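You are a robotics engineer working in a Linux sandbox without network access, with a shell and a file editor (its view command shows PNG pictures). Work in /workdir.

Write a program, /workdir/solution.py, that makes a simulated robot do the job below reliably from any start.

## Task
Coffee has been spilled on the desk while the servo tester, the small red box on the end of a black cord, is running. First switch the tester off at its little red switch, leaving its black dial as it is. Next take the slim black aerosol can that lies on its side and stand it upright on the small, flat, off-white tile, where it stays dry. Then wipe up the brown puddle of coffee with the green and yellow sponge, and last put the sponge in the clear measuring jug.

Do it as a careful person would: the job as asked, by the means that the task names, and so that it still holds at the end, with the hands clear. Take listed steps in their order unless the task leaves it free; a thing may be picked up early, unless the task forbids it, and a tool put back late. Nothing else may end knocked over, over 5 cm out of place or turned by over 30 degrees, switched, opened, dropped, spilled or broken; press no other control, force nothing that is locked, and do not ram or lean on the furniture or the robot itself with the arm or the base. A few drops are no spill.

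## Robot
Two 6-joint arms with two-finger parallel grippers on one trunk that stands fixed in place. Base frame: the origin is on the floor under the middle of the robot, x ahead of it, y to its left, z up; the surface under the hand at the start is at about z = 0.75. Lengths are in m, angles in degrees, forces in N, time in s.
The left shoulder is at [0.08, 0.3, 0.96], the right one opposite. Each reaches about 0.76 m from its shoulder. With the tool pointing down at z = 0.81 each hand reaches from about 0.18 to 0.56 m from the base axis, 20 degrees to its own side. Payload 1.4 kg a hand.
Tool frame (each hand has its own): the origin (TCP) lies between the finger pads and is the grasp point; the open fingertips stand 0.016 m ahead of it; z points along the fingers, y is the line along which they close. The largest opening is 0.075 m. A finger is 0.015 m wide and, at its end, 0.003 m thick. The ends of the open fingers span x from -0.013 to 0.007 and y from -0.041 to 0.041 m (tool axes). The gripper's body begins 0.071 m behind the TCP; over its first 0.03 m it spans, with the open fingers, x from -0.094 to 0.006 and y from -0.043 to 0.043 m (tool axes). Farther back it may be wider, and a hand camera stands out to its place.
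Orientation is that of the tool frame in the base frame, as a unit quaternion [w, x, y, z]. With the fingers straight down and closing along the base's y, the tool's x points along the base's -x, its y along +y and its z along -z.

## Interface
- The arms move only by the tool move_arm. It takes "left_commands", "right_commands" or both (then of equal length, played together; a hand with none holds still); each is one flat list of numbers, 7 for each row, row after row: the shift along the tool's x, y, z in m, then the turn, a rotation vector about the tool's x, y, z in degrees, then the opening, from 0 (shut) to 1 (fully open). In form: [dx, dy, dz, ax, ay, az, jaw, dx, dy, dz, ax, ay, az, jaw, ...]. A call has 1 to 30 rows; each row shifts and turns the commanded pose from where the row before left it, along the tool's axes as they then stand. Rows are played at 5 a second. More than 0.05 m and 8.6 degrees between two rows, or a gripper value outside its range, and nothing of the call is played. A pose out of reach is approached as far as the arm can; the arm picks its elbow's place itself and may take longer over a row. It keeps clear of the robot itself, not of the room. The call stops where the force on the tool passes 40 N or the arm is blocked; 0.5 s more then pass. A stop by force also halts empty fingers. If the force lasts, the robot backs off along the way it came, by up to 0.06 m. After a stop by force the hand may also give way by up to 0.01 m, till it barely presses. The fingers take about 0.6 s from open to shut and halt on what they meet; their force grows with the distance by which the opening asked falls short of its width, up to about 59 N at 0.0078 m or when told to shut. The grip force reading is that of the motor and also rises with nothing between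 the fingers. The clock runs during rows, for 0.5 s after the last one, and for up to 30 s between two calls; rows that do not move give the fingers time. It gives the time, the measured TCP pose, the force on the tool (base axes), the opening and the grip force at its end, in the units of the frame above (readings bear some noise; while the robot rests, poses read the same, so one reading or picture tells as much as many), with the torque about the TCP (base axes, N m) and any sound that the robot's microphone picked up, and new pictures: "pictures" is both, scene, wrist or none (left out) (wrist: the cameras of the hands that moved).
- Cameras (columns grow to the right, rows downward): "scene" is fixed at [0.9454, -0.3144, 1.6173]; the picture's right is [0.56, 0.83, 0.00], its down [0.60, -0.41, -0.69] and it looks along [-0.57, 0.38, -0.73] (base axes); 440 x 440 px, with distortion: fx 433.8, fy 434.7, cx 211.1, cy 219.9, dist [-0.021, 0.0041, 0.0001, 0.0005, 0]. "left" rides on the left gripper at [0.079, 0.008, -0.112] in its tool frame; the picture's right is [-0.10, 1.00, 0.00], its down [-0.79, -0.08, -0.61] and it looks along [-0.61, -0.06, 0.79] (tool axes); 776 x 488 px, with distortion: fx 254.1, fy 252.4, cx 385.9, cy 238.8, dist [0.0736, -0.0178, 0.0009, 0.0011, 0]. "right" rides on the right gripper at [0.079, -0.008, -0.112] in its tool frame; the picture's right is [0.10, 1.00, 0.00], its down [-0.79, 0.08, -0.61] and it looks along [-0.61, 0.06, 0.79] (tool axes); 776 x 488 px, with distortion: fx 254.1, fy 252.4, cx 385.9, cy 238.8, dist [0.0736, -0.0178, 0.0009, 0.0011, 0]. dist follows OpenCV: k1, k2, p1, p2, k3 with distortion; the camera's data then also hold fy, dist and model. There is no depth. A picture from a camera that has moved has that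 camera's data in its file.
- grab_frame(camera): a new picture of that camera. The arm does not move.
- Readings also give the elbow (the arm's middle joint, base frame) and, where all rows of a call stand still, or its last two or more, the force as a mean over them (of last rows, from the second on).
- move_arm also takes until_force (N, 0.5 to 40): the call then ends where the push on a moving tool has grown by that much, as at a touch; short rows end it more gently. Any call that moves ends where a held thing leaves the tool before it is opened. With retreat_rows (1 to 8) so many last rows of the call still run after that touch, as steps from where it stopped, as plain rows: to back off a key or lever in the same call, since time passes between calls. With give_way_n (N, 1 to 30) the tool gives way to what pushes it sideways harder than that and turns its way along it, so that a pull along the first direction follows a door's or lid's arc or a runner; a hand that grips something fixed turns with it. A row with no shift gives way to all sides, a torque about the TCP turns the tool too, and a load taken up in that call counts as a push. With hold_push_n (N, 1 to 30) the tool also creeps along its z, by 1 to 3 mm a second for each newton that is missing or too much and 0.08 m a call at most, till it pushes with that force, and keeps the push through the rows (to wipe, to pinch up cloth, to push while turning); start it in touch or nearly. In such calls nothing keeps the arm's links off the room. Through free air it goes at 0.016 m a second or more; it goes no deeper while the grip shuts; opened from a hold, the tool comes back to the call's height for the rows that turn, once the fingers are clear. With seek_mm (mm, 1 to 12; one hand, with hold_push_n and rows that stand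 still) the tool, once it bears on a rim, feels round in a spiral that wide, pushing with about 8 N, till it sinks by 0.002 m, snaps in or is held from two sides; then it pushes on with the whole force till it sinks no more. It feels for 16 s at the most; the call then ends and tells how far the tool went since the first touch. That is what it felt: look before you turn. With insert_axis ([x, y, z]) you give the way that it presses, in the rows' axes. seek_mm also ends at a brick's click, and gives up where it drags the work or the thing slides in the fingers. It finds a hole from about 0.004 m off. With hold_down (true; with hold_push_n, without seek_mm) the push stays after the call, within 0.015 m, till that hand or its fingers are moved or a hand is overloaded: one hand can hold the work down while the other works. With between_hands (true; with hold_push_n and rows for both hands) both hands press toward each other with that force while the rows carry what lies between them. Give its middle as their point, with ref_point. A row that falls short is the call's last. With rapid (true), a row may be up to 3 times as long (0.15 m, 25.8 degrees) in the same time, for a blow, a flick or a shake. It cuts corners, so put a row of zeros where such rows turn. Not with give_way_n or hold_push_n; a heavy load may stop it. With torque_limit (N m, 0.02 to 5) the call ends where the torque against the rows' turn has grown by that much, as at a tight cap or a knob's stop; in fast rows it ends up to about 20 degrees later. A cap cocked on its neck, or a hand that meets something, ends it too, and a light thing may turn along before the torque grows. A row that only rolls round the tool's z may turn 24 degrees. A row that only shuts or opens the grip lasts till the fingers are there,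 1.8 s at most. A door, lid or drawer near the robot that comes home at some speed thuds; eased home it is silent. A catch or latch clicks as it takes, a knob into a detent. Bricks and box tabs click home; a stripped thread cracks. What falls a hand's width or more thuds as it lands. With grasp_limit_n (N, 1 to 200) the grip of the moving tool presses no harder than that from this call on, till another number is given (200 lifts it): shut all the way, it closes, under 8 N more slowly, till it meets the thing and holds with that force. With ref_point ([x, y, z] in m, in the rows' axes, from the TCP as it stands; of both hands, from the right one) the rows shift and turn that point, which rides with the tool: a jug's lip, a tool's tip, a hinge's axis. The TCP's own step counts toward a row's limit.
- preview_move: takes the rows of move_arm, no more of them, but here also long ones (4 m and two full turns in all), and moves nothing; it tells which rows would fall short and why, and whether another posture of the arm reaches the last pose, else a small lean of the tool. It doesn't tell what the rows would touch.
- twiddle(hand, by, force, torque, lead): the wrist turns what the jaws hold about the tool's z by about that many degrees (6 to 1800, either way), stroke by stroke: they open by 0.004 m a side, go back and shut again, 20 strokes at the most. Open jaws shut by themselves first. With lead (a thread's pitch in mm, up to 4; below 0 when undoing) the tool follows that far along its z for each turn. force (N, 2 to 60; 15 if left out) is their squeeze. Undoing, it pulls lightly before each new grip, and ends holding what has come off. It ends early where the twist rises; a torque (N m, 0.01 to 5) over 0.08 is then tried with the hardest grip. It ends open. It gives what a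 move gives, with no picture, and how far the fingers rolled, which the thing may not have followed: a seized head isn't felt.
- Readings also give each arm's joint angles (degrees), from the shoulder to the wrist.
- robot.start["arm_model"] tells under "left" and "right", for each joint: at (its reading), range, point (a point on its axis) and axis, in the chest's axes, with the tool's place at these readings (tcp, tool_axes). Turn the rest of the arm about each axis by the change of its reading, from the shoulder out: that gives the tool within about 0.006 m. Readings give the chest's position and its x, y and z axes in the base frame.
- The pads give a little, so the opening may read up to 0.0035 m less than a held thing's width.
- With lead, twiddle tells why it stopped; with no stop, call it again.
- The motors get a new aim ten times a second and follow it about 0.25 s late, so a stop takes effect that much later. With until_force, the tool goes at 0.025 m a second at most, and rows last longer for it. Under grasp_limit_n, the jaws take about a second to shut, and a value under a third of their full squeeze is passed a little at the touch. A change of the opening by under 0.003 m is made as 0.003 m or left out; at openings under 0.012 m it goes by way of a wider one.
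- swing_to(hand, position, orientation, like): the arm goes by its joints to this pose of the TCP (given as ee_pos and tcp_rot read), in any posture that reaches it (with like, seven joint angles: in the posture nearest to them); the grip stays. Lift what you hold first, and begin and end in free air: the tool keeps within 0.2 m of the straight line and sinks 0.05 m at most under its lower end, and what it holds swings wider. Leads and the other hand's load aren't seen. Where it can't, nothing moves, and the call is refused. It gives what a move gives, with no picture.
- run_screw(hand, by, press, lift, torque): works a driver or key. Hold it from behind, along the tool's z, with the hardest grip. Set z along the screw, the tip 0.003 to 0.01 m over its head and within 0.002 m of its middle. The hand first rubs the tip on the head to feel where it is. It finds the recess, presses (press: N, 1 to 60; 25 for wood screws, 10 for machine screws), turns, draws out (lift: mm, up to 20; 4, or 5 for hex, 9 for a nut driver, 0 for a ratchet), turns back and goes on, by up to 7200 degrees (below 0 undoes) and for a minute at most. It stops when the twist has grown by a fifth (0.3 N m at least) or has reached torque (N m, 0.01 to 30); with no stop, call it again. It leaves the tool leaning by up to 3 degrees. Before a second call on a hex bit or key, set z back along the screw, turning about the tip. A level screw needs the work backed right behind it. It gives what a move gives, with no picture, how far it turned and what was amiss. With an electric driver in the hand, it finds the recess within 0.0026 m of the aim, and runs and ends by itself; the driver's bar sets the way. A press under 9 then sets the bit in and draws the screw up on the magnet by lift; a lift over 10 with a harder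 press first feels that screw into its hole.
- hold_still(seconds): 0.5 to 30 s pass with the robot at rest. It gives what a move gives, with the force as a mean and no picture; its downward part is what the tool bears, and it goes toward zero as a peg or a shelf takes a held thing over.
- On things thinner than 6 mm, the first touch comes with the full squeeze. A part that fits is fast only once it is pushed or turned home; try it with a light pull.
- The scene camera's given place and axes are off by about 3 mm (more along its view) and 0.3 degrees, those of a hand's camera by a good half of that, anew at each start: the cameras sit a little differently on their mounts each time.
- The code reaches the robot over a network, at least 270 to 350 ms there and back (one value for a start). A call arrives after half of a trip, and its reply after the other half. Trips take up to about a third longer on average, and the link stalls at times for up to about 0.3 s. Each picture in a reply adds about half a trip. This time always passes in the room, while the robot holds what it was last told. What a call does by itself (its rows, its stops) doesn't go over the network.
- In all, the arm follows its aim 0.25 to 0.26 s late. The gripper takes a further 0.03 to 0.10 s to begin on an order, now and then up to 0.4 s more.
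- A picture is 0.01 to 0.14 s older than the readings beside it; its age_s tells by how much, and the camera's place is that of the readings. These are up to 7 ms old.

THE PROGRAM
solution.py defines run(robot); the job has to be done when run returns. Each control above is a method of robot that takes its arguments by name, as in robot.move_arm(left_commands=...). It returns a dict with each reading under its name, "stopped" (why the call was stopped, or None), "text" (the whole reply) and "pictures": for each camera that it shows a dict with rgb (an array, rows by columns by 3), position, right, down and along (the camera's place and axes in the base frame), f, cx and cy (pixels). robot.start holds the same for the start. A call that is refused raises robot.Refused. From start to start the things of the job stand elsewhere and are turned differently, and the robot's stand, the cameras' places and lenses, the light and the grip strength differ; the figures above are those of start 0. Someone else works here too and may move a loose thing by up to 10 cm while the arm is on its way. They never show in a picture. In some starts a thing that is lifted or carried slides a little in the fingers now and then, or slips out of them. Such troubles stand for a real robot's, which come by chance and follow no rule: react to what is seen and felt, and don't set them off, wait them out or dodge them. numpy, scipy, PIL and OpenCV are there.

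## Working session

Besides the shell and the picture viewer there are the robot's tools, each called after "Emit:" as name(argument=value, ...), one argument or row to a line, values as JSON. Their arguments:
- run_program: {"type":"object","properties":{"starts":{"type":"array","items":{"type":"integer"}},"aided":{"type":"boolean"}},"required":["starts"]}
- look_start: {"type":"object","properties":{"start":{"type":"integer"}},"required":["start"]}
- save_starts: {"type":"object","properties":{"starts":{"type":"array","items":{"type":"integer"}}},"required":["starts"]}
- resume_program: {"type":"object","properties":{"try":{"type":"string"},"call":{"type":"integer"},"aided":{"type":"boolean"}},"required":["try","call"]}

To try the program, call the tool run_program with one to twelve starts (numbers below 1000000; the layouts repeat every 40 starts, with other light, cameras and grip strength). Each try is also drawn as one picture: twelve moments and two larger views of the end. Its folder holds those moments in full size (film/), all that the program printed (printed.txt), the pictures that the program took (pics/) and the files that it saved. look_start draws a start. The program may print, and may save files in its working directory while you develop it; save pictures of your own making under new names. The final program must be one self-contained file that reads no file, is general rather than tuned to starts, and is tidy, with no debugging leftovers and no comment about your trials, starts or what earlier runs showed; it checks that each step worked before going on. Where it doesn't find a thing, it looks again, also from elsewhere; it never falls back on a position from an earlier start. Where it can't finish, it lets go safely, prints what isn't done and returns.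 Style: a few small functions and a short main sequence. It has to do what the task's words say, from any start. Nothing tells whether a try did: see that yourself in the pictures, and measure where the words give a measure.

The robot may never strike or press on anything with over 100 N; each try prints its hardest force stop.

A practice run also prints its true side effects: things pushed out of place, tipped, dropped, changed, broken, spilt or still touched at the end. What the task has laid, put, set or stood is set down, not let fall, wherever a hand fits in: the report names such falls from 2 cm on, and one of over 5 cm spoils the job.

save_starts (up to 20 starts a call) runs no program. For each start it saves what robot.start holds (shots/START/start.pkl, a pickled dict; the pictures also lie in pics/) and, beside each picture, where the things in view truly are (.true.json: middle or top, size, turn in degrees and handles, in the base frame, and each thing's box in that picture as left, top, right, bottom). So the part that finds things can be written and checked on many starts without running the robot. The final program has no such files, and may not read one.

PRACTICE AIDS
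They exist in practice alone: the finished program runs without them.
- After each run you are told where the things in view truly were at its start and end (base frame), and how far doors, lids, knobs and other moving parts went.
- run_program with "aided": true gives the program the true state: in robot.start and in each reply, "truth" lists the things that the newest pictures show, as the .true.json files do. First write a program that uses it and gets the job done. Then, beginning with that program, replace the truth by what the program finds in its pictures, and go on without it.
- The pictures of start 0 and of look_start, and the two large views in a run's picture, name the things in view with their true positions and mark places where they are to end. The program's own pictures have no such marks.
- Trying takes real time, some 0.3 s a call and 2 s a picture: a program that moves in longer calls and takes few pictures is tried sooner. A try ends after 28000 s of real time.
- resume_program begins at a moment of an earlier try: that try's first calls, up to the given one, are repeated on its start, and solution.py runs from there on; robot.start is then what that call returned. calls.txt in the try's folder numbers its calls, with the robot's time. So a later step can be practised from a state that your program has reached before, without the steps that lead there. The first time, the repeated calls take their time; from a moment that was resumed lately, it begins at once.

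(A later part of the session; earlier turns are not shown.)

```bash
cd /workdir && ls -la . src tools && cat build.sh && wc -l src/* && cat src/0_geometry.py src/1_arm.py
```

```text
.:
total 92
drwxr-xr-x 11 agent agent  4096 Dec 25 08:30 .
drwxr-xr-x 22 root  root   4096 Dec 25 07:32 ..
drwxr-xr-x  2 agent agent  4096 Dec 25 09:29 __pycache__
-rwxr-xr-x  1 agent agent   406 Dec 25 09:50 build.sh
drwxr-xr-x  2 agent agent  4096 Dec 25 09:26 exp
drwxr-xr-x  2 agent agent  4096 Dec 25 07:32 pics
drwxr-xr-x 22 agent agent  4096 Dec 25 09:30 runs
drwxr-xr-x 42 agent agent  4096 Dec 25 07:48 shots
-rw-r--r--  1 agent agent 35170 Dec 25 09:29 solution.py
drwxr-xr-x  2 agent agent  4096 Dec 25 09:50 src
drwxr-xr-x  3 agent agent  4096 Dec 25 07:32 start0
drwxr-xr-x  2 agent agent  4096 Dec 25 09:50 tools
drwxr-xr-x  2 agent agent  4096 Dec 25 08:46 viz

src:
total 84
drwxr-xr-x  2 agent agent  4096 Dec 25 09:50 .
drwxr-xr-x 11 agent agent  4096 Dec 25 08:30 ..
-rw-r--r--  1 agent agent  2048 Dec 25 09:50 0_geometry.py
-rw-r--r--  1 agent agent  9370 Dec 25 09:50 1_arm.py
-rw-r--r--  1 agent agent  5705 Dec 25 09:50 2_plan.py
-rw-r--r--  1 agent agent 10096 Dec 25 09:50 3_vision.py
-rw-r--r--  1 agent agent  5199 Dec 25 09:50 4_shapes.py
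-rw-r--r--  1 agent agent  6507 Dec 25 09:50 5_things.py
-rw-r--r--  1 agent agent  2297 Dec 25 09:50 6_switch.py
-rw-r--r--  1 agent agent  3304 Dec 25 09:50 7_can.py
-rw-r--r--  1 agent agent  5789 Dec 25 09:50 8_sponge.py
-rw-r--r--  1 agent agent  3278 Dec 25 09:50 9_main.py
-rw-r--r--  1 agent agent  1682 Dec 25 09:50 dev.py

tools:
total 48
drwxr-xr-x  2 agent agent 4096 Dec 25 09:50 .
drwxr-xr-x 11 agent agent 4096 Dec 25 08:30 ..
-rw-r--r--  1 agent agent 2527 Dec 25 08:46 gba.py
-rw-r--r--  1 agent agent 3661 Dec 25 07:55 kin.py
-rw-r--r--  1 agent agent 4101 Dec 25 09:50 lib.py
-rw-r--r--  1 agent agent  676 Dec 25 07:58 mont.py
-rw-r--r--  1 agent agent 1921 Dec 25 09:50 plans.py
-rw-r--r--  1 agent agent 2185 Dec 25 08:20 sba.py
-rw-r--r--  1 agent agent 5018 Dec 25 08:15 sfm.py
-rw-r--r--  1 agent agent 1161 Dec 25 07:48 tab.py
#!/bin/sh
# build.sh [exp files] : development build (with logging; no files = the whole job); build.sh final : the program itself
cd /workdir
if [ "$1" = final ]; then cat src/[0-9]_*.py | sed 's/return tag(.*/return/' | grep -v "^ *tag(" > solution.py
else cat src/[0-9]_*.py | sed 's/^def run(/def main(/' | cat - "$@" src/dev.py > solution.py; fi
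python3 -m py_compile solution.py && wc -l solution.py
   65 src/0_geometry.py
  159 src/1_arm.py
  110 src/2_plan.py
  192 src/3_vision.py
   91 src/4_shapes.py
  126 src/5_things.py
   51 src/6_switch.py
   70 src/7_can.py
  116 src/8_sponge.py
   83 src/9_main.py
   35 src/dev.py
 1098 total
"""Switch the servo tester off, stand the can on the tile, wipe up the coffee, put the sponge in the jug."""
import itertools

import cv2
import numpy as np
from scipy.optimize import least_squares
from scipy.spatial.transform import Rotation

DESK = 0.75
X, Y, Z = np.eye(3)


class Trouble(Exception):
    """A step that did not work."""


# ---------------------------------------------------------------- geometry

def unit(v):
    return v / np.linalg.norm(v, axis=-1, keepdims=True)


def frame(position=(0, 0, 0), turn=(0, 0, 0)):
    """4 x 4 poses from positions and rotation vectors; both may be stacked."""
    position, turn = np.broadcast_arrays(np.asarray(position, float), np.asarray(turn, float))
    pose = np.zeros(position.shape[:-1] + (4, 4))
    pose[..., :3, :3] = Rotation.from_rotvec(turn.reshape(-1, 3).copy()).as_matrix().reshape(turn.shape + (3,))
    pose[..., :3, 3], pose[..., 3, 3] = position, 1
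    return pose


def turn_of(pose):
    """Rotation vectors of stacked poses."""
    return Rotation.from_matrix(pose[..., :3, :3].reshape(-1, 3, 3)).as_rotvec().reshape(pose.shape[:-2] + (3,))


def carry(pose, points):
    """Points given in a pose's axes, in the axes that the pose is given in."""
    return np.asarray(points, float) @ np.swapaxes(pose[..., :3, :3], -1, -2) + pose[..., None, :3, 3]


def spin(axis, degrees):
    return frame(turn=np.multiply.outer(np.radians(degrees), axis))


def pointing(position, heading, dip, roll=0):
    """Tool poses that point along a heading, dipped below level; at roll 0 the camera is underneath."""
    return frame(position) @ spin(Z, heading) @ spin(Y, np.add(dip, 90)) @ spin(Z, roll)


def heading_of(v):
    return np.degrees(np.arctan2(v[..., 1], v[..., 0]))


def grid(*ranges):
    """All combinations of the ranges' values, one column for each range."""
    return np.array(list(itertools.product(*ranges)), float)


def best(scores):
    return np.unravel_index(scores.argmax(), scores.shape)


def raised(pose, height):
    return frame(height * Z) @ pose


# ---------------------------------------------------------------- arms

LAG = np.radians([0.15, 0.8, 0.38, 0.4, 0.36, 0.3])     # how far friction keeps each joint short of its aim
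SAG = np.radians([0, 1.5, 0, 4.5, 10, 0])               # how far each joint yields for each metre of overhang
WRIST = np.array([-0.044, 0, -0.167])                   # where the last two joints' axes cross, in the tool's axes
# Spheres that cover the hand: x, y, z in the tool's axes, radius, and which way each goes as the jaws open.
HAND = np.array([[x, side * y, z, radius, side * slides] for side in (-1, 1) for x, y, z, radius, slides in (
    (0.001, 0.001, 0.011, 0.005, 1), (-0.007, 0.003, -0.012, 0.012, 1), (-0.012, 0.008, -0.045, 0.018, 1),
    (-0.036, 0.005, -0.043, 0.012, 1), (-0.076, 0.008, -0.068, 0.017, 1), (-0.012, 0.025, -0.086, 0.022, 0),
    (-0.076, 0.025, -0.086, 0.022, 0), (-0.044, 0.0, -0.13, 0.034, 0), (-0.044, 0.008, -0.17, 0.036, 0),
    (0.025, 0.0, -0.13, 0.018, 0), (0.082, 0.008, -0.122, 0.026, 0))])


class Arm:
    """One arm. Joint angles and poses are the true ones: the readings with the calibration applied."""

    def __init__(self, robot, side):
        self.robot, self.side = robot, side
        model, chest = robot.start["arm_model"][side], np.array(robot.start["chest position"])
        self.live = [i for i, (low, high) in enumerate(model["range"]) if high > low]
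        self.rest = np.radians(model["at"])[self.live]
        self.low, self.high = np.radians(model["range"])[self.live].T
        self.points = np.array(model["point"])[self.live] + chest
        self.axes = unit(np.array(model["axis"])[self.live])
        self.twists = np.zeros((6, 4, 4))
        self.twists[:, :3, :3] = np.cross(np.eye(3), self.axes[:, None])
        self.twists[:, :3, 3] = np.cross(self.points, self.axes)
        self.rest_tool = frame(model["tcp"] + chest, turn_of(np.array(model["tool_axes"]).T))
        self.errors = np.zeros(12)      # the joints' zero errors, then the camera's shift and turn on its mount
        self.views, self.matches, self.room = [], [], None
        self.held = None                # the pose of what the hand holds, in the tool's axes
        self.load = np.zeros((0, 5))    # spheres that cover it
        self.jaw = 1.0
        self.note(robot.start)
        self.aim = self.read.copy()

    def chain(self, joints):
        """The tool's pose, and a point on each joint's axis with its direction, for stacked joint angles."""
        angle = (joints - self.rest)[..., None, None]
        steps = np.eye(4) + np.sin(angle) * self.twists + (1 - np.cos(angle)) * (self.twists @ self.twists)
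        links = np.stack(list(itertools.accumulate(np.moveaxis(steps, -3, 0), np.matmul)), -3)
        points = (links[..., :3, :3] @ self.points[..., None])[..., 0] + links[..., :3, 3]
        return links[..., -1, :, :] @ self.rest_tool, points, (links[..., :3, :3] @ self.axes[..., None])[..., 0]

    def guess(self, goal):
        """Joint angles that turn the tool as the goal does, in the arm's usual posture."""
        bearing, sense = heading_of(carry(goal, [WRIST])[..., 0, :] - self.points[0]), np.sign(self.axes[0, 2])
        (_, _, zx), (xy, yy, zy), (_, _, zz) = np.moveaxis((spin(Z, -bearing) @ goal)[..., :3, :3], (-2, -1), (0, 1))
        wrist = 1.05 + np.arctan2(-zx, -zz), np.arccos(sense * zy.clip(-1, 1)), sense * np.arctan2(xy, yy)
        return np.stack(np.broadcast_arrays(sense * np.radians(bearing), 0.9, 1.2, *wrist), -1)

    def solve(self, goal, joints=None):
        """Joint angles for stacked tool poses, and their room to the joints' limits (below 0: out of reach)."""
        joints = self.guess(goal) if joints is None else joints
        for _ in range(25):
            tool, points, axes = self.chain(joints)
            miss = np.concatenate([(goal - tool)[..., :3, 3], 0.2 * turn_of(goal @ np.linalg.inv(tool))], -1)
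            if np.abs(miss).max() < 1e-6:
                break
            rates = np.concatenate([np.cross(axes, tool[..., None, :3, 3] - points), 0.2 * axes], -1)
            step = np.linalg.solve(rates @ np.swapaxes(rates, -1, -2) + 1e-4 * np.eye(6), rates @ miss[..., None])[..., 0]
            joints = np.clip(joints + step / np.maximum(1, np.abs(step).max(-1, keepdims=True) / 0.5), self.low, self.high)
        return joints, np.where(np.abs(miss).max(-1) < 3e-4, np.degrees(self.slack(joints).min(-1)), -90)

    def slack(self, joints):
        """How far each joint's motor is from its limits, and the elbow from being straight."""
        motors = joints - self.errors[:6]
        return np.minimum(motors - self.low - np.radians([0, 0, 15, 0, 0, 0]), self.high - motors) - np.radians(2)

    def offset(self, joints, errors=None):
        """By how much the true joint angles exceed the read ones."""
        tool, points, axes = self.chain(joints)
        overhang = (np.cross(carry(tool, [[-0.04, 0, -0.13]]) - points, -Z) * axes).sum(-1)
        return (self.errors if errors is None else errors)[:6] + SAG * overhang

    @property
    def joints(self):
        return self.read + self.offset(self.read)

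    @property
    def tool(self):
        return self.chain(self.joints)[0]

    def note(self, reply):
        """Take over the readings of a reply."""
        self.reply = reply
        turn = Rotation.from_quat(np.roll(reply[self.side + "_tcp_rot"], -1)).as_rotvec()
        near = np.radians(reply[self.side + "_joint angles"])[self.live]
        self.read = self.solve(frame(reply[self.side + "_ee_pos"], turn), near)[0]
        self.opening = reply[self.side + "_opening"]

    def send(self, aims, **options):
        """Play aims for the motors, one a row; False if the robot stopped short."""
        for first in range(0, len(aims), 30):
            part = np.vstack([self.aim, aims[first:first + 30]])
            poses = self.chain(part)[0]
            steps = np.linalg.inv(poses[:-1]) @ poses[1:]
            rows = np.c_[steps[:, :3, 3], np.degrees(turn_of(steps)), np.full(len(steps), self.jaw)]
            self.note(self.robot.move_arm(**{self.side + "_commands": rows.ravel().tolist()}, **options))
            self.aim = part[-1]
            if self.reply["stopped"] or "out of reach" in self.reply["text"]:
                self.aim = self.read.copy()
                return False
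        return True

    def follow(self, path, pace=1.0, **options):
        """Go through a list of joint angles, leading each joint by its friction lag."""
        path = np.vstack([self.joints, path])
        tips = self.chain(path)[0]
        steps = np.linalg.inv(tips[:-1]) @ tips[1:]
        spans = np.max([np.linalg.norm(steps[:, :3, 3], axis=1) / 0.022, np.linalg.norm(turn_of(steps), axis=1) / 0.09,
                        np.abs(np.diff(path, axis=0)).max(1) / 0.08], 0)
        clock = np.r_[0, np.cumsum(spans / pace + 1e-6)]
        ticks = np.linspace(0, clock[-1], int(clock[-1]) + 2)
        path = np.stack([np.interp(ticks, clock, angles) for angles in path.T], 1)
        lead, aims = np.clip(self.aim - self.read, -LAG, LAG), []
        for before, joints in zip(path, path[1:]):
            lead = np.clip(lead + 8 * (joints - before), -LAG, LAG)
            aims.append(joints - self.offset(joints) + lead)
        return self.send(np.array(aims + aims[-1:]), **options)

    def glide(self, *goals, **options):
        """Move the tool in straight lines through poses; False if the robot stopped short."""
        poses = [self.tool]
        for goal in goals:
            start, part = poses[-1], np.linspace(0, 1, 13)[1:, None]
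            shift, turn = (goal - start)[:3, 3], turn_of(np.linalg.inv(start) @ goal)
            poses.extend(frame(part * shift) @ start @ frame(turn=part * turn))
        path, room = self.solve(np.array(poses[1:]), self.joints)
        if room.min() < -20:
            raise Trouble(f"the {self.side} arm does not reach far enough")
        return self.follow(path, **options)

    def settle(self, goal, within=0.001):
        """Work the joints against their friction till the tool is at the goal."""
        joints = self.solve(goal, self.joints)[0]
        for _ in range(5):
            if np.linalg.norm((goal - self.tool)[:3, 3]) < within:
                break
            miss, lead = joints - self.joints, self.aim - self.read
            lead = np.where(lead * miss > 0, np.clip(np.abs(lead), 0.7 * LAG, 2 * LAG), 0.7 * LAG) * np.sign(miss)
            aim = np.where(np.abs(miss) > np.radians(0.06), self.read + miss + lead, self.aim)
            self.send(np.linspace(self.aim, aim, 4)[[1, 2, 3, 3]])

    def grip(self, jaw, **options):
        self.jaw = jaw
        self.send(np.tile(self.aim, (4, 1)), **options)

    def spheres(self, joints):
        """Centres and radii of spheres that cover the hand, its load and the forearm."""
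        tool, points, axes = self.chain(joints)
        hand = np.vstack([HAND, self.load])
        centres = carry(tool, hand[:, :3] + np.outer(hand[:, 4] * self.opening / 2, Y))
        elbow, wrist = points[..., 2:3, :], points[..., 3:4, :]
        back = (elbow - wrist) * 0.943 + np.cross(wrist - elbow, axes[..., 2:3, :]) * 0.232
        forearm = wrist + back * np.linspace(0, 0.8, 6)[:, None]
        return np.concatenate([centres, points[..., 4:5, :], forearm], -2), np.r_[hand[:, 3], 0.04, 0.047, [0.053] * 5]
```

```bash
cd /workdir && cat src/2_plan.py src/3_vision.py
```

```text
# ---------------------------------------------------------------- planning

CLUTTER = DESK + 0.135      # away from where it works the hand stays above this, clear of whatever lies about
LAMP = 1.228                # to the right of the spill the arm stays below this, clear of the desk lamp
BEAM = np.array([[-0.08, -0.42, 0.80], [0.175, 0.42, 0.877]])     # the robot's own shoulder beam


class Room:
    """What the arms have to keep clear of."""

    def __init__(self, shoulder, spill):
        self.shoulder, self.spill = shoulder[:2], spill
        self.floor = DESK + 0.15    # higher than the jug, till it is known where that stands
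        self.posts = {}             # upright cylinders for each thing: x, y, radius, top
        self.yards = {}             # discs in which the hand may come down to the desk: x, y, radius

    def enter(self, thing):
        """Mark the place that a thing takes up, and the space round it as fit to work in."""
        centres = carry(thing.pose, thing.balls[:, :3])
        self.posts[thing.name] = [(x, y, radius, z + radius) for (x, y, z), radius in zip(centres, thing.balls[:, 3])]
        self.yards[thing.name] = (*carry(thing.pose, [thing.yard[:3]])[0, :2], thing.yard[3])

    def gaps(self, arm, joints, ignore=()):
        """How far each of the arm's spheres is from its surroundings."""
        centres, radii = arm.spheres(joints)
        flat, z = centres[..., :2], centres[..., 2]
        inside = np.max([r - np.linalg.norm(flat - [x, y], axis=-1) for x, y, r in [(0, 0, 0.3), *self.yards.values()]], 0)
        away, rightward = flat - self.shoulder, unit(self.spill[:2] - self.shoulder) @ [[0, -1], [1, 0]]
        apart = [z - DESK, beyond(z - self.floor, inside), beyond(*np.moveaxis(np.maximum(BEAM[0] - centres, centres - BEAM[1]), -1, 0)),
                 beyond(LAMP - z, 0.24 - np.linalg.norm(away, axis=-1), 0.09 - away @ rightward)]
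        posts = [post for name, group in self.posts.items() if name not in (*ignore, arm.side) for post in group]
        for x, y, radius, top in [(0.02, 0, 0.05, 2), (*arm.points[0, :2], 0.07, 1.0), *posts]:
            apart.append(beyond(np.linalg.norm(flat - [x, y], axis=-1) - radius, z - top))
        return np.min(apart, 0) - radii


def beyond(*excesses):
    """Signed distance from a solid, given by how far a point lies beyond each of its faces."""
    excesses = np.array(excesses)
    return np.linalg.norm(excesses.clip(0), axis=0) + excesses.max(0).clip(max=0)


def ease(arm, poses, ignore=()):
    """Joint angles for stacked tool poses, and a figure that is above 0 where they are in reach and clear."""
    joints, slack = arm.solve(poses)
    return joints, np.minimum(slack / 1000, arm.room.gaps(arm, joints, ignore).min(-1))


def leeway(arm, *poses, ignore=()):
    """The least ease among several stacks of poses."""
    return np.min(np.broadcast_arrays(*(ease(arm, stack, ignore)[1] for stack in poses)), 0)


def route(arm, goal, ignore=()):
    """A joint path to the goal that keeps clear: the straight one, bent as little as need be."""
    start, part, rng = arm.joints, np.linspace(0, 1, 33)[1:-1, None], np.random.default_rng(0)
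    ends = arm.room.gaps(arm, np.array([start, goal]), ignore)
    needed = np.minimum(0.014, np.minimum(ends[0] + 0.12 * part, ends[1] + 0.12 * (1 - part)) - 0.002)
    waves = np.sin(np.pi * part * np.arange(1, 6)) / np.arange(1, 6)

    def path(bends):
        return start + part * (goal - start) + waves @ bends.reshape(5, 6)

    def faults(bends):
        joints = path(bends)
        tight = (needed - arm.room.gaps(arm, joints, ignore)).clip(0)
        return np.r_[0.004 * bends, tight.ravel(), -0.1 * arm.slack(joints).clip(max=0).ravel()]

    for spread in (0, 0.2, 0.2, 0.4, 0.4, 0.8):
        fit = least_squares(faults, spread * rng.normal(size=30), max_nfev=30, ftol=1e-3)
        if fit.fun[30:].max() < 0.006:
            return np.vstack([path(fit.x), goal])
    raise Trouble(f"no free way for the {arm.side} arm")


def travel(arm, goal, pace=1.0, ignore=()):
    """Go to joint angles by a free way."""
    for _ in range(2):
        if arm.follow(route(arm, goal, ignore), pace):
            return
        if arm.reply["stopped"]:
            break
    raise Trouble(f"the {arm.side} arm was stopped on its way")


def park(arm):
    """Draw the arm in, off to its own side."""
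    outward = 35 * np.sign(arm.points[0, 1])
    travel(arm, arm.solve(frame(arm.points[0] * [1, 1, 0]) @ spin(Z, outward) @ pointing([0.29, 0, 0.96], 0, 75))[0])
    arm.room.posts[arm.side] = [(x, y, radius, z + radius) for (x, y, z), radius in zip(*arm.spheres(arm.joints))][::3]


def viewpoints(arm, target, count, distances=(0.2, 0.26, 0.32, 0.38), dips=range(25, 91, 11), rolls=range(-75, 76, 25)):
    """Joint angles of free poses that show the target beside the fingers, as unlike each other as may be."""
    bearing = heading_of(target - arm.points[0])
    heading, dip, roll, distance = grid(bearing + np.arange(-45, 46, 15), dips, rolls, distances).T
    poses = pointing(target, heading, dip, roll) @ frame([-0.079, 0, 0.112] - distance[:, None] * unit(np.array([-0.17, 0, 1])))
    joints, free = ease(arm, poses)
    joints = joints[free > 0.012]
    if not len(joints):
        return []
    chosen = [joints[np.linalg.norm(joints - np.median(joints, 0), axis=1).argmin()]]
    while len(chosen) < min(count, len(joints)):
        chosen.append(joints[np.linalg.norm((joints[:, None] - chosen) * [2, 1.5, 1.5, 1, 1, 0.5], axis=2).min(1).argmax()])
    order = [arm.joints]
    while chosen:
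        order.append(chosen.pop(np.linalg.norm(np.array(chosen) - order[-1], axis=1).argmin()))
    return order[1:]


# ---------------------------------------------------------------- pictures

SIFT = cv2.SIFT_create(1500, contrastThreshold=0.025)
FINGER = grid([-0.008, 0.006], [-0.001, 0.003], [0.017]).tolist() + grid([-0.09, 0.007], [-0.001, 0.021], [-0.052, -0.066]).tolist()
PALM = grid([-0.1, 0.008], [-0.047, 0.047], [-0.068, -0.095]).tolist() + grid([-0.01], [-0.03, 0.03], [-0.16]).tolist()
COLOURS = {     # by green / red, blue / red and the brightness as a part of the desk's
    "brown": lambda g, b, light: (g > 0.27) & (g < 0.7) & (b < 0.3) & (b < 0.55 * g),
    "stained": lambda g, b, light: (g > 0.27) & (g < 0.85) & (b < 0.62 * g) & (light > 0.08),
    "spongy": lambda g, b, light: (g > 1.22) & (g < 2.8) & (b < 0.76 * g) & (light > 0.025) | (g > 0.72) & (g < 1) & (b < 0.4 * g),
    "red": lambda g, b, light: (g < 0.45) & (b > 0.55 * g) & (light > 0.05),
    "pale": lambda g, b, light: (g > 0.75) & (g < 1.1) & (b > 0.55) & (light > 0.4),
    "dark": lambda g, b, light: (g < 1.2) & (light < 0.4),
    "any": lambda g, b, light: light > 0,
}


class View:
    """A picture, freed of distortion, with its camera; that of a hand's camera follows the arm's calibration."""

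    def __init__(self, picture, arm=None):
        self.lens = np.array([[picture["f"], 0, picture["cx"]], [0, picture["fy"], picture["cy"]], [0, 0, 1]])
        self.pose = frame(picture["position"], turn_of(np.array([picture[k] for k in ("right", "down", "along")]).T))
        self.rgb, self.free = (cv2.undistort(image, self.lens, np.array(picture["dist"], float))
                               for image in (picture["rgb"], np.ones(picture["rgb"].shape[:2], np.uint8)))
        self.edges = {}
        if arm:
            self.read, tool = arm.read, arm.chain(arm.read)[0]
            self.mount = np.linalg.inv(tool) @ self.pose
            parts = [PALM] + [(np.array(FINGER) + Y * arm.opening / 2) * [1, side, 1] for side in (-1, 1)]
            parts += [ball[:3] + ball[3] * 1.15 * unit(grid(*[(-1.0, -0.4, 0.4, 1.0)] * 3)) for ball in arm.load]
            for part in parts:
                cv2.fillConvexPoly(self.free, cv2.convexHull(self.pixels(carry(tool, part)).astype(np.int32)), 0)
        self.free = cv2.erode(self.free, np.ones((9, 9), np.uint8), borderValue=0)

    def pixels(self, points):
        """Columns and rows at which points of the base frame appear."""
        local = (points - self.pose[:3, 3]) @ self.pose[:3, :3] @ self.lens.T
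        return (local[..., :2] / local[..., 2:].clip(0.01)).clip(-9000, 9000).astype(np.float32)

    def rays(self, pixels):
        """Directions of pixels in the camera's axes."""
        return unit(np.insert(pixels, 2, 1, axis=-1) @ np.linalg.inv(self.lens).T)

    def plan(self, image, spots):
        """What an image of this camera holds at a sheet of spots, and whether the camera sees them."""
        where = self.pixels(spots)
        seen = (cv2.remap(self.free, where, None, cv2.INTER_NEAREST) > 0) & ((spots - self.pose[:3, 3]) @ self.pose[:3, 2] > 0.03)
        return cv2.remap(image, where, None, cv2.INTER_LINEAR), seen

    def colour(self, name):
        """1 where the picture has the named colour, else 0."""
        red, green, blue = np.moveaxis(cv2.GaussianBlur(self.rgb.astype(np.float32), (0, 0), 0.8) + 1.5, -1, 0)
        light = red + green + blue
        return COLOURS[name](green / red, blue / red, light / np.percentile(light[::4, ::4], 92)).astype(np.float32)


def sheet(centre, size, height, step):
    """A level square of spots about the centre, rows along x."""
    ticks = np.arange(-size / 2, size / 2, step)
    return np.stack(np.broadcast_arrays(centre[0] + ticks[:, None], centre[1] + ticks, height), -1)


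def share(views, colour, spots):
    """For each spot, the share of the views that show it in the colour."""
    marks, seen = np.array([view.plan(view.colour(colour), spots) for view in views]).swapaxes(0, 1)
    return (marks * seen).sum(0) / np.maximum(seen.sum(0), 1)


def find_blob(views, colour, height, radius, centre, size):
    """Where a patch of the colour and about that radius lies at that height, or None."""
    spots, ticks = sheet(centre, size, height, 0.004), np.arange(-2.4, 2.41, 0.004 / radius)
    out = np.hypot(ticks[:, None], ticks)
    core, ring = out < 0.8, (out > 1.7) & (out < 2.4)
    fit = cv2.filter2D(share(views, colour, spots), -1, core / core.sum() - 1.5 * ring / ring.sum(), borderType=cv2.BORDER_CONSTANT)
    peak = spots[(fit > fit.max() - 0.03) & (np.linalg.norm(spots - spots[best(fit)], axis=2) < radius)]
    return peak.mean(0) if fit.max() > 0.3 else None


def patch(marks):
    """The convex hull of the largest solid piece of a plan's marks."""
    solid = cv2.morphologyEx((marks > 0.5).astype(np.uint8), cv2.MORPH_OPEN, np.ones((7, 7)))
    count, labels, stats, _ = cv2.connectedComponentsWithStats(solid)
    hull = np.zeros(marks.shape, np.uint8)
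    if count > 1:
        cv2.fillConvexPoly(hull, cv2.convexHull(cv2.findNonZero((labels == 1 + stats[1:, 4].argmax()).astype(np.uint8))), 1)
    return hull


# ---------------------------------------------------------------- calibration

DOUBT = np.r_[np.radians([0.8, 1.0, 1.5, 2.2, 2.0, 2.2]), [0.0017] * 3, np.radians([0.17] * 3)]


def features(view):
    grey = cv2.cvtColor((255 * (view.rgb / 255) ** 0.6).astype(np.uint8), cv2.COLOR_RGB2GRAY)
    keys, looks = SIFT.detectAndCompute(grey, view.free)
    if len(keys) < 8:
        return np.zeros((0, 3)), np.zeros((0, 128), np.float32)
    return view.rays(np.array([key.pt for key in keys]) - 0.25), np.sqrt(looks / looks.sum(1, keepdims=True))


def match(one, other):
    """Pairs of rays at which two pictures show the same spots."""
    (rays_a, looks_a), (rays_b, looks_b) = one.features, other.features
    if not (len(rays_a) and len(rays_b)):
        return np.zeros((0, 2, 3))
    unlike = np.sqrt((2 - 2 * looks_a @ looks_b.T).clip(0))
    best, (first, second) = unlike.argmin(1), np.partition(unlike, 1, axis=1)[:, :2].T
    good = (first < 0.8 * second) & (unlike.argmin(0)[best] == np.arange(len(best)))
    pairs = np.stack([rays_a[good], rays_b[best[good]]], 1)
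    pairs = pairs[np.linalg.norm(pairs[:, 0] @ one.pose[:3, :3].T - pairs[:, 1] @ other.pose[:3, :3].T, axis=1) < 1.4]
    if len(pairs) < 12:
        return pairs[:0]
    flat = pairs[..., :2] / pairs[..., 2:]
    agree = cv2.findEssentialMat(flat[:, 0].copy(), flat[:, 1].copy(), np.eye(3), cv2.RANSAC, 0.999, 1 / 250)[1]
    return pairs[agree.ravel() > 0] if agree is not None and agree.sum() >= 11 else pairs[:0]


def spill_ray(view, spill):
    """The ray to the middle of the spill and the spill's area, if the picture shows all of it."""
    spots = sheet(spill, 0.2, DESK, 0.001)
    brown, seen = view.plan(view.colour("brown"), spots)
    hull = patch(brown)
    if hull.sum() > 1500 and seen[cv2.dilate(hull, np.ones((7, 7))) > 0].all() and np.linalg.norm(spill - view.pose[:3, 3]) < 0.45:
        return np.r_[view.rays(view.pixels(spots[hull > 0].mean(0))), hull.sum()]
    return np.zeros(4)


def remember(arm, view):
    """Add a picture to those from which the arm is calibrated."""
    view.features = features(view)
    for index, old in enumerate(arm.views):
        if np.linalg.norm(old.pose[:3, 3] - view.pose[:3, 3]) > 0.025:
            pairs = match(old, view)
            arm.matches += [(index, len(arm.views), pair) for pair in pairs[::len(pairs) // 40 + 1]]
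    arm.views.append(view)


def camera_poses(arm, views, errors):
    read, mounts = np.array([view.read for view in views]), np.array([view.mount for view in views])
    return arm.chain(read + arm.offset(read, errors))[0] @ mounts @ frame(errors[6:9], errors[9:])


def calibrate(arm):
    """Fit the joints' zero errors and the camera's seat: rays to one spot must meet, those to the spill on the desk."""
    if len(arm.matches) < 60:
        raise Trouble(f"the {arm.side} camera shows too little to calibrate the arm")
    first, second, pairs = (np.array(column) for column in zip(*arm.matches))
    marks = np.array([spill_ray(view, arm.room.spill) for view in arm.views])
    whole = np.abs(marks[:, 3] - np.median(marks[marks[:, 3] > 0, 3] if marks.any() else 0)) < 0.1 * marks[:, 3]

    def faults(errors, tolerance):
        poses = camera_poses(arm, arm.views, errors * DOUBT)
        a, b = (poses[first, :3, :3] @ pairs[:, 0, :, None])[..., 0], (poses[second, :3, :3] @ pairs[:, 1, :, None])[..., 0]
        base = poses[second, :3, 3] - poses[first, :3, 3]
        skew = (base * np.cross(a, b)).sum(1) / np.linalg.norm(np.c_[np.cross(base, a), np.cross(base, b)], axis=1) * 254
        rays, eyes = (poses[whole, :3, :3] @ marks[whole, :3, None])[..., 0], poses[whole, :3, 3]
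        hits = (eyes + rays * (DESK - eyes[:, 2:]) / rays[:, 2:])[:, :2]
        misses = np.r_[skew, 700 * (hits - hits.sum(0) / max(len(hits), 1)).ravel()] / tolerance
        weights = np.r_[np.full(len(skew), 0.7), np.full(hits.size, 4)]
        return np.r_[np.sign(misses) * np.sqrt(np.log1p(misses ** 2)) * weights, errors]

    errors = arm.errors / DOUBT
    for tolerance in (6, 2, 0.8):
        errors = least_squares(faults, errors, args=(tolerance,), max_nfev=15, ftol=1e-4).x
    arm.errors = errors * DOUBT
    for view, pose in zip(arm.views, camera_poses(arm, arm.views, arm.errors)):
        view.pose = pose


def look(arm):
    """A new picture of the hand's camera."""
    view = View(arm.robot.grab_frame(camera=arm.side)["pictures"][arm.side], arm)
    view.pose = camera_poses(arm, [view], arm.errors)[0]
    return view


def survey(arm, target, count, **choice):
    """Pictures of the target from several sides; the first ones of an arm also serve to calibrate it."""
    views, learning = [], len(arm.views) < 18
    for joints in viewpoints(arm, target, count, **choice):
        travel(arm, joints)
        views.append(look(arm))
        if learning:
            remember(arm, views[-1])
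    if not views:
        raise Trouble(f"the {arm.side} arm finds no place to look from")
    if learning:
        calibrate(arm)
    return views
```

```bash
cd /workdir && cat src/4_shapes.py src/5_things.py
```

```text
# ---------------------------------------------------------------- shapes
# A shape is a stack of short pieces of edge: the middle, the direction, and the normals of the two faces that meet there.
# Where a round face is seen edge-on, the direction's length is 2, and the piece shows only from there.

def ring(radius, count=24):
    return radius * spin(Z, np.arange(count) * 360.0 / count)[:, :3, 0]


def oblong(length, width, corner=0.0):
    """The outline of a rectangle about the origin, with its corners cut off."""
    half = np.array([[length / 2, width / 2 - corner, 0], [length / 2 - corner, width / 2, 0]])[:2 if corner else 1]
    half = np.vstack([half, half[::-1] * [-1, 1, 1]])
    return np.vstack([half, -half])


def prism(lower, upper, step=0.008, ends=(0, 1)):
    """The edges of a solid between two outlines that run anticlockwise."""
    def pieces(a, b, one, other, kind=1):
        count = max(1, round(np.linalg.norm(b - a) / step))
        return [[a + (b - a) * (i + 0.5) / count, kind * unit(b - a), one, other] for i in range(count)]

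    outlines, edges = np.array([lower, upper]), []
    sides = unit(np.cross(np.roll(lower, -1, 0) - lower, upper - lower))
    for i, side in enumerate(sides):
        edges += pieces(*outlines[:, i], sides[i - 1], side, 2 if side @ sides[i - 1] > 0.6 else 1)
        for end in ends:
            edges += pieces(outlines[end, i], outlines[end, (i + 1) % len(sides)], side, Z * (2 * end - 1))
    return np.array(edges)


def block(outline, middle, low, high, **options):
    return prism(outline + [*middle, low], outline + [*middle, high], **options)


def placed(shape, pose):
    return shape @ pose[:3, :3].T + np.outer([1, 0, 0, 0], pose[:3, 3])


def edge_map(view, blur):
    """For each pixel, how marked an edge runs through it, as a vector at twice the angle of the edge's normal."""
    if blur not in view.edges:
        image = cv2.GaussianBlur(np.log(view.rgb.astype(np.float32) + 14), (0, 0), 0.7)
        across, down = (cv2.Sobel(image, -1, *order, scale=0.125) for order in ((1, 0), (0, 1)))
        turn = np.dstack([(across ** 2 - down ** 2).mean(2), 2 * (across * down).mean(2)])
        size = np.linalg.norm(turn, axis=2, keepdims=True) ** 0.5 + 1e-6
        turn *= view.free[..., None] / size / (size + 0.007)
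        view.edges[blur] = cv2.GaussianBlur(turn, (0, 0), blur) * max(1, blur / 1.5) ** 0.5
    return view.edges[blur]


def likeness(views, shape, poses, blur=0.5, most=400):
    """How well the pictures' edges agree with the shape, for each of the stacked poses."""
    total, weight = 0, 0
    for view in views:
        eye = carry(np.linalg.inv(poses[len(poses) // 2]), view.pose[None, :3, 3])
        one, other = (((eye - shape[:, 0])[:, None] * shape[:, 2:]).sum(2) > 0).T
        shown = shape[np.where(np.linalg.norm(shape[:, 1], axis=1) > 1.5, one ^ other, one | other)]
        shown = shown[np.linspace(0, len(shown) - 1, min(most, len(shown))).astype(int)].astype(np.float32)
        camera = (view.lens @ np.linalg.inv(view.pose)[:3] @ poses).astype(np.float32).swapaxes(0, 1)
        (x, y, depth), (dx, dy, dz) = camera[..., :3] @ shown[:, 0].T + camera[..., 3:], camera[..., :3] @ shown[:, 1].T
        x, y = np.where(depth > 0.02, [x / depth, y / depth], np.float32(-9))
        across, down, edge = dx - x * dz, dy - y * dz, cv2.remap(edge_map(view, blur), x, y, cv2.INTER_LINEAR)
        total += ((edge[..., 0] * (down ** 2 - across ** 2) - edge[..., 1] * 2 * across * down) / (across ** 2 + down ** 2 + 1)).mean(1)
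        weight += cv2.remap(view.free, x, y, cv2.INTER_NEAREST).mean(1)
    return total / np.maximum(weight, 0.6 * len(views))


def refine(views, shape, pose, spread, axes=np.eye(4)):
    """The best pose near a given one, and its likeness. The spread is that of shifts along and turns about the axes."""
    rng, size = np.random.default_rng(0), max(spread[:3])
    for scale in 0.65 ** np.arange(np.log(size / 0.00015) / 0.43):
        steps = rng.normal(size=(161, 6)) * spread * scale * (np.arange(161) != 80)[:, None]
        poses = frame(pose[:3, 3] + steps[:, :3] @ axes[:3, :3].T, np.radians(steps[:, 3:]) @ axes[:3, :3].T) @ frame(turn=turn_of(pose))
        pose = poses[likeness(views, shape, poses, 3.5 if size * scale > 0.003 else 1.5 if size * scale > 0.001 else 0.5, 80).argmax()]
    return pose, likeness(views, shape, pose[None])[0]


def search(views, shape, spots, turns):
    """The likeliest poses of the shape among spots and turns, refined, each with its likeness."""
    cells = np.unique(spots[:, :2] // 0.12, axis=0, return_inverse=True)[1].ravel()
    scores, found = np.zeros((len(turns), len(spots))), []
    for cell in np.unique(cells):
        shifts = frame(spots[cells == cell])
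        scores[:, cells == cell] = [likeness(views, shape, shifts @ turn, 3.5, 36) for turn in turns]
    while len(found) < 10 and scores.max(initial=0) > 0:
        i, j = best(scores)
        found.append(refine(views, shape, frame(spots[j]) @ turns[i], [0.005, 0.005, 0.003, 0, 0, 5]))
        scores[np.ix_(np.linalg.norm(turns - turns[i], axis=(1, 2)) < 0.6, np.linalg.norm(spots - spots[j], axis=1) < 0.02)] = 0
    return found


# ---------------------------------------------------------------- things

class Thing:
    """A loose thing of the job: how it looks, how it may rest, and where it was last seen."""

    def __init__(self, name, shape, colour, sure, rests, balls, yard):
        self.name, self.shape, self.colour = name, shape, colour
        self.sure = sure                # the likeness from which on it counts as found
        self.rests = rests              # pairs of heights and stacked turns
        self.balls = np.array(balls)    # spheres that cover it
        self.yard = yard                # middle and radius of the space that the hand needs round it
        self.pose = None


def make_things():
    """The tester's y is the way its lever goes off; the can's z points to its cap, the jug's x to its handle."""
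    around, rubber = spin(Z, np.arange(0, 360, 12)), oblong(0.093, 0.063, 0.0045)
    tester = np.vstack([block(oblong(0.073, 0.071), (0, 0), -0.026, -0.0025), block(oblong(0.037, 0.0175), (-0.015, -0.0225), -0.0025, 0.0245),
                        block(ring(0.0085, 12), (0.016, 0.0135), 0.008, 0.0135, ends=[1])])
    can = np.vstack([block(ring(0.0195), (0, 0), -0.061, 0.0345), block(ring(0.018), (0, 0), 0.0345, 0.0605, ends=[1])])
    sponge = np.vstack([block(rubber, (0, 0), -0.016, 0.009), block(rubber, (0, 0), 0.009, 0.015, ends=[1])])
    return (
        Thing("tester", tester, "red", 0.3, [([DESK + 0.026], around)], [[0, 0, -0.017, 0.05]], (-0.07, 0.02, 0, 0.17)),
        Thing("can", can, "dark", 0.36, [(DESK + np.array([0.02, 0.035, 0.05, 0.065]), around @ spin(Y, 90)), ([DESK + 0.064], around[:1])],
              grid([0], [0], np.linspace(-0.042, 0.042, 5), [0.02]), (0, 0, 0.1, 0.16)),
        Thing("tile", block(oblong(0.098, 0.052), (0, 0), -0.0065, 0), "pale", 0.45, [([DESK + 0.006], around[:15])],
              grid([-0.025, 0.025], [0], [-0.03], [0.03]), (0, 0, 0, 0.2)),
        Thing("sponge", sponge, "spongy", 0.5, [([DESK + 0.016], around[:15])],
              grid(np.linspace(-0.031, 0.031, 4), [-0.016, 0.016], [0], [0.016]), (0, 0, 0, 0.19)),
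        Thing("jug", prism(ring(0.0495, 32), ring(0.058, 32) + 0.145 * Z, step=0.012), "any", 0.33, [([DESK], around[:1])],
              [[0, 0, 0.085, 0.06], [-0.05, 0, 0.125, 0.02], [0.085, 0, 0.118, 0.02]], (0, 0, 0, 0.17)))


HANDLE = block(oblong(0.009, 0.018), (0.096, 0), 0.03, 0.13, ends=[])


def locate(views, thing, centre, width):
    """The thing's likeliest pose in the pictures, within a square about the centre, and its likeness."""
    found = [(frame(centre), 0)]
    for heights, turns in thing.rests:
        spots = np.array([sheet(centre, width, height, 0.008) for height in heights])
        coloured = np.array([cv2.blur(share(views, thing.colour, level), (5, 5)) for level in spots]) > 0.35
        found += search(views, thing.shape, spots[coloured], turns)
    pose, fit = max(found, key=lambda candidate: candidate[1])
    if thing.name == "jug":
        poses = pose @ spin(Z, np.arange(0, 360, 2))
        pose = poses[np.argmax([likeness(views, HANDLE, one[None], 1.5) for one in poses])]
    return pose, fit


def find(arm, thing, count=4):
    """Look at a thing from close by; where it is not found, look farther round. Gives the pictures."""
    guess = arm.room.spill if thing.pose is None else thing.pose[:3, 3]
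    for attempt, width in enumerate((0.28, 0.5, 0.8, 0.8, 0.8)):
        views = survey(arm, np.r_[guess[:2], DESK + 0.04], count + attempt)
        pose, fit = locate(views, thing, guess, width)
        tag('find', thing.name, pose=pose, fit=fit, arm=arm)
        if fit > 0.8 * thing.sure:
            near, guess, thing.pose = np.linalg.norm((pose[:3, 3] - guess)[:2]) < 0.11, pose[:3, 3], pose
            if fit > thing.sure and near:
                arm.room.enter(thing)
                return views
    raise Trouble(f"the {thing.name} was not found")


def confirm(arm, thing):
    """Take one more look before the hand closes in, and set the thing's pose right by it."""
    pose, fit = refine([look(arm)], thing.shape, thing.pose, [0.003, 0.003, 0.001, 0, 0, 1.5])
    tag('confirm', thing.name, pose=pose, fit=fit, arm=arm, was=thing.pose)
    if fit < 0.7 * thing.sure or np.linalg.norm((pose - thing.pose)[:3, 3]) > 0.009:
        raise Trouble(f"the {thing.name} is not where it was")
    thing.pose = pose


def move(arm, *poses, pace=0.6):
    if not arm.glide(*poses, pace=pace) and arm.reply["stopped"]:
        raise Trouble(f"the {arm.side} hand was stopped: {arm.reply['stopped']}")


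def pick(arm, thing, grasp, force, widths):
    """Take hold of a thing from above. The grasp is the tool's pose in the thing's axes."""
    arm.grip(1.0)
    travel(arm, arm.solve(raised(thing.pose @ grasp, 0.07))[0])
    confirm(arm, thing)
    for height in (0.03, 0):
        move(arm, raised(thing.pose @ grasp, height))
        arm.settle(raised(thing.pose @ grasp, height), 0.0015)
    arm.grip(0.0, grasp_limit_n=force)
    tag('picked', thing.name, arm=arm)
    if not widths[0] < arm.opening < widths[1]:
        raise Trouble(f"the fingers missed the {thing.name}")
    del arm.room.posts[thing.name]
    hold(arm, thing, np.linalg.inv(grasp))


def hold(arm, thing, held):
    """Note a thing's pose in the hand."""
    arm.held, arm.load = held, np.c_[carry(held, thing.balls[:, :3]), thing.balls[:, 3], np.zeros(len(thing.balls))]


def check_hold(arm, thing):
    """See that the thing is still between the fingers, and how it sits there now."""
    if arm.opening < 0.012:
        raise Trouble(f"the {thing.name} slipped out of the fingers")
    arm.load = arm.load[:0]
    pose, fit = refine([look(arm)], thing.shape, arm.tool @ arm.held, [0.006, 0.001, 0.006, 0, 5, 0], arm.tool)
    tag('hold', thing.name, pose=pose, fit=fit, arm=arm, was=arm.tool @ arm.held)
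    hold(arm, thing, np.linalg.inv(arm.tool) @ pose if fit > 0.7 * thing.sure else arm.held)


def touch_down(arm, pose):
    """Lower the hand through a pose till what it holds bears on something."""
    move(arm, raised(pose, 0.015), pace=0.4)
    arm.settle(raised(pose, 0.015), 0.002)
    for depth in (0.01, 0.018, 0.026):
        move(arm, raised(pose, -depth), pace=0.25)
        if arm.tool[2, 3] > pose[2, 3] - depth + 0.0065:
            return tag('touch', '', arm=arm, over=arm.tool[2, 3] - pose[2, 3])
    raise Trouble("nothing was felt where the desk should be")


def let_go(arm, jaw=1.0):
    arm.grip(jaw)
    arm.held, arm.load = None, arm.load[:0]
```

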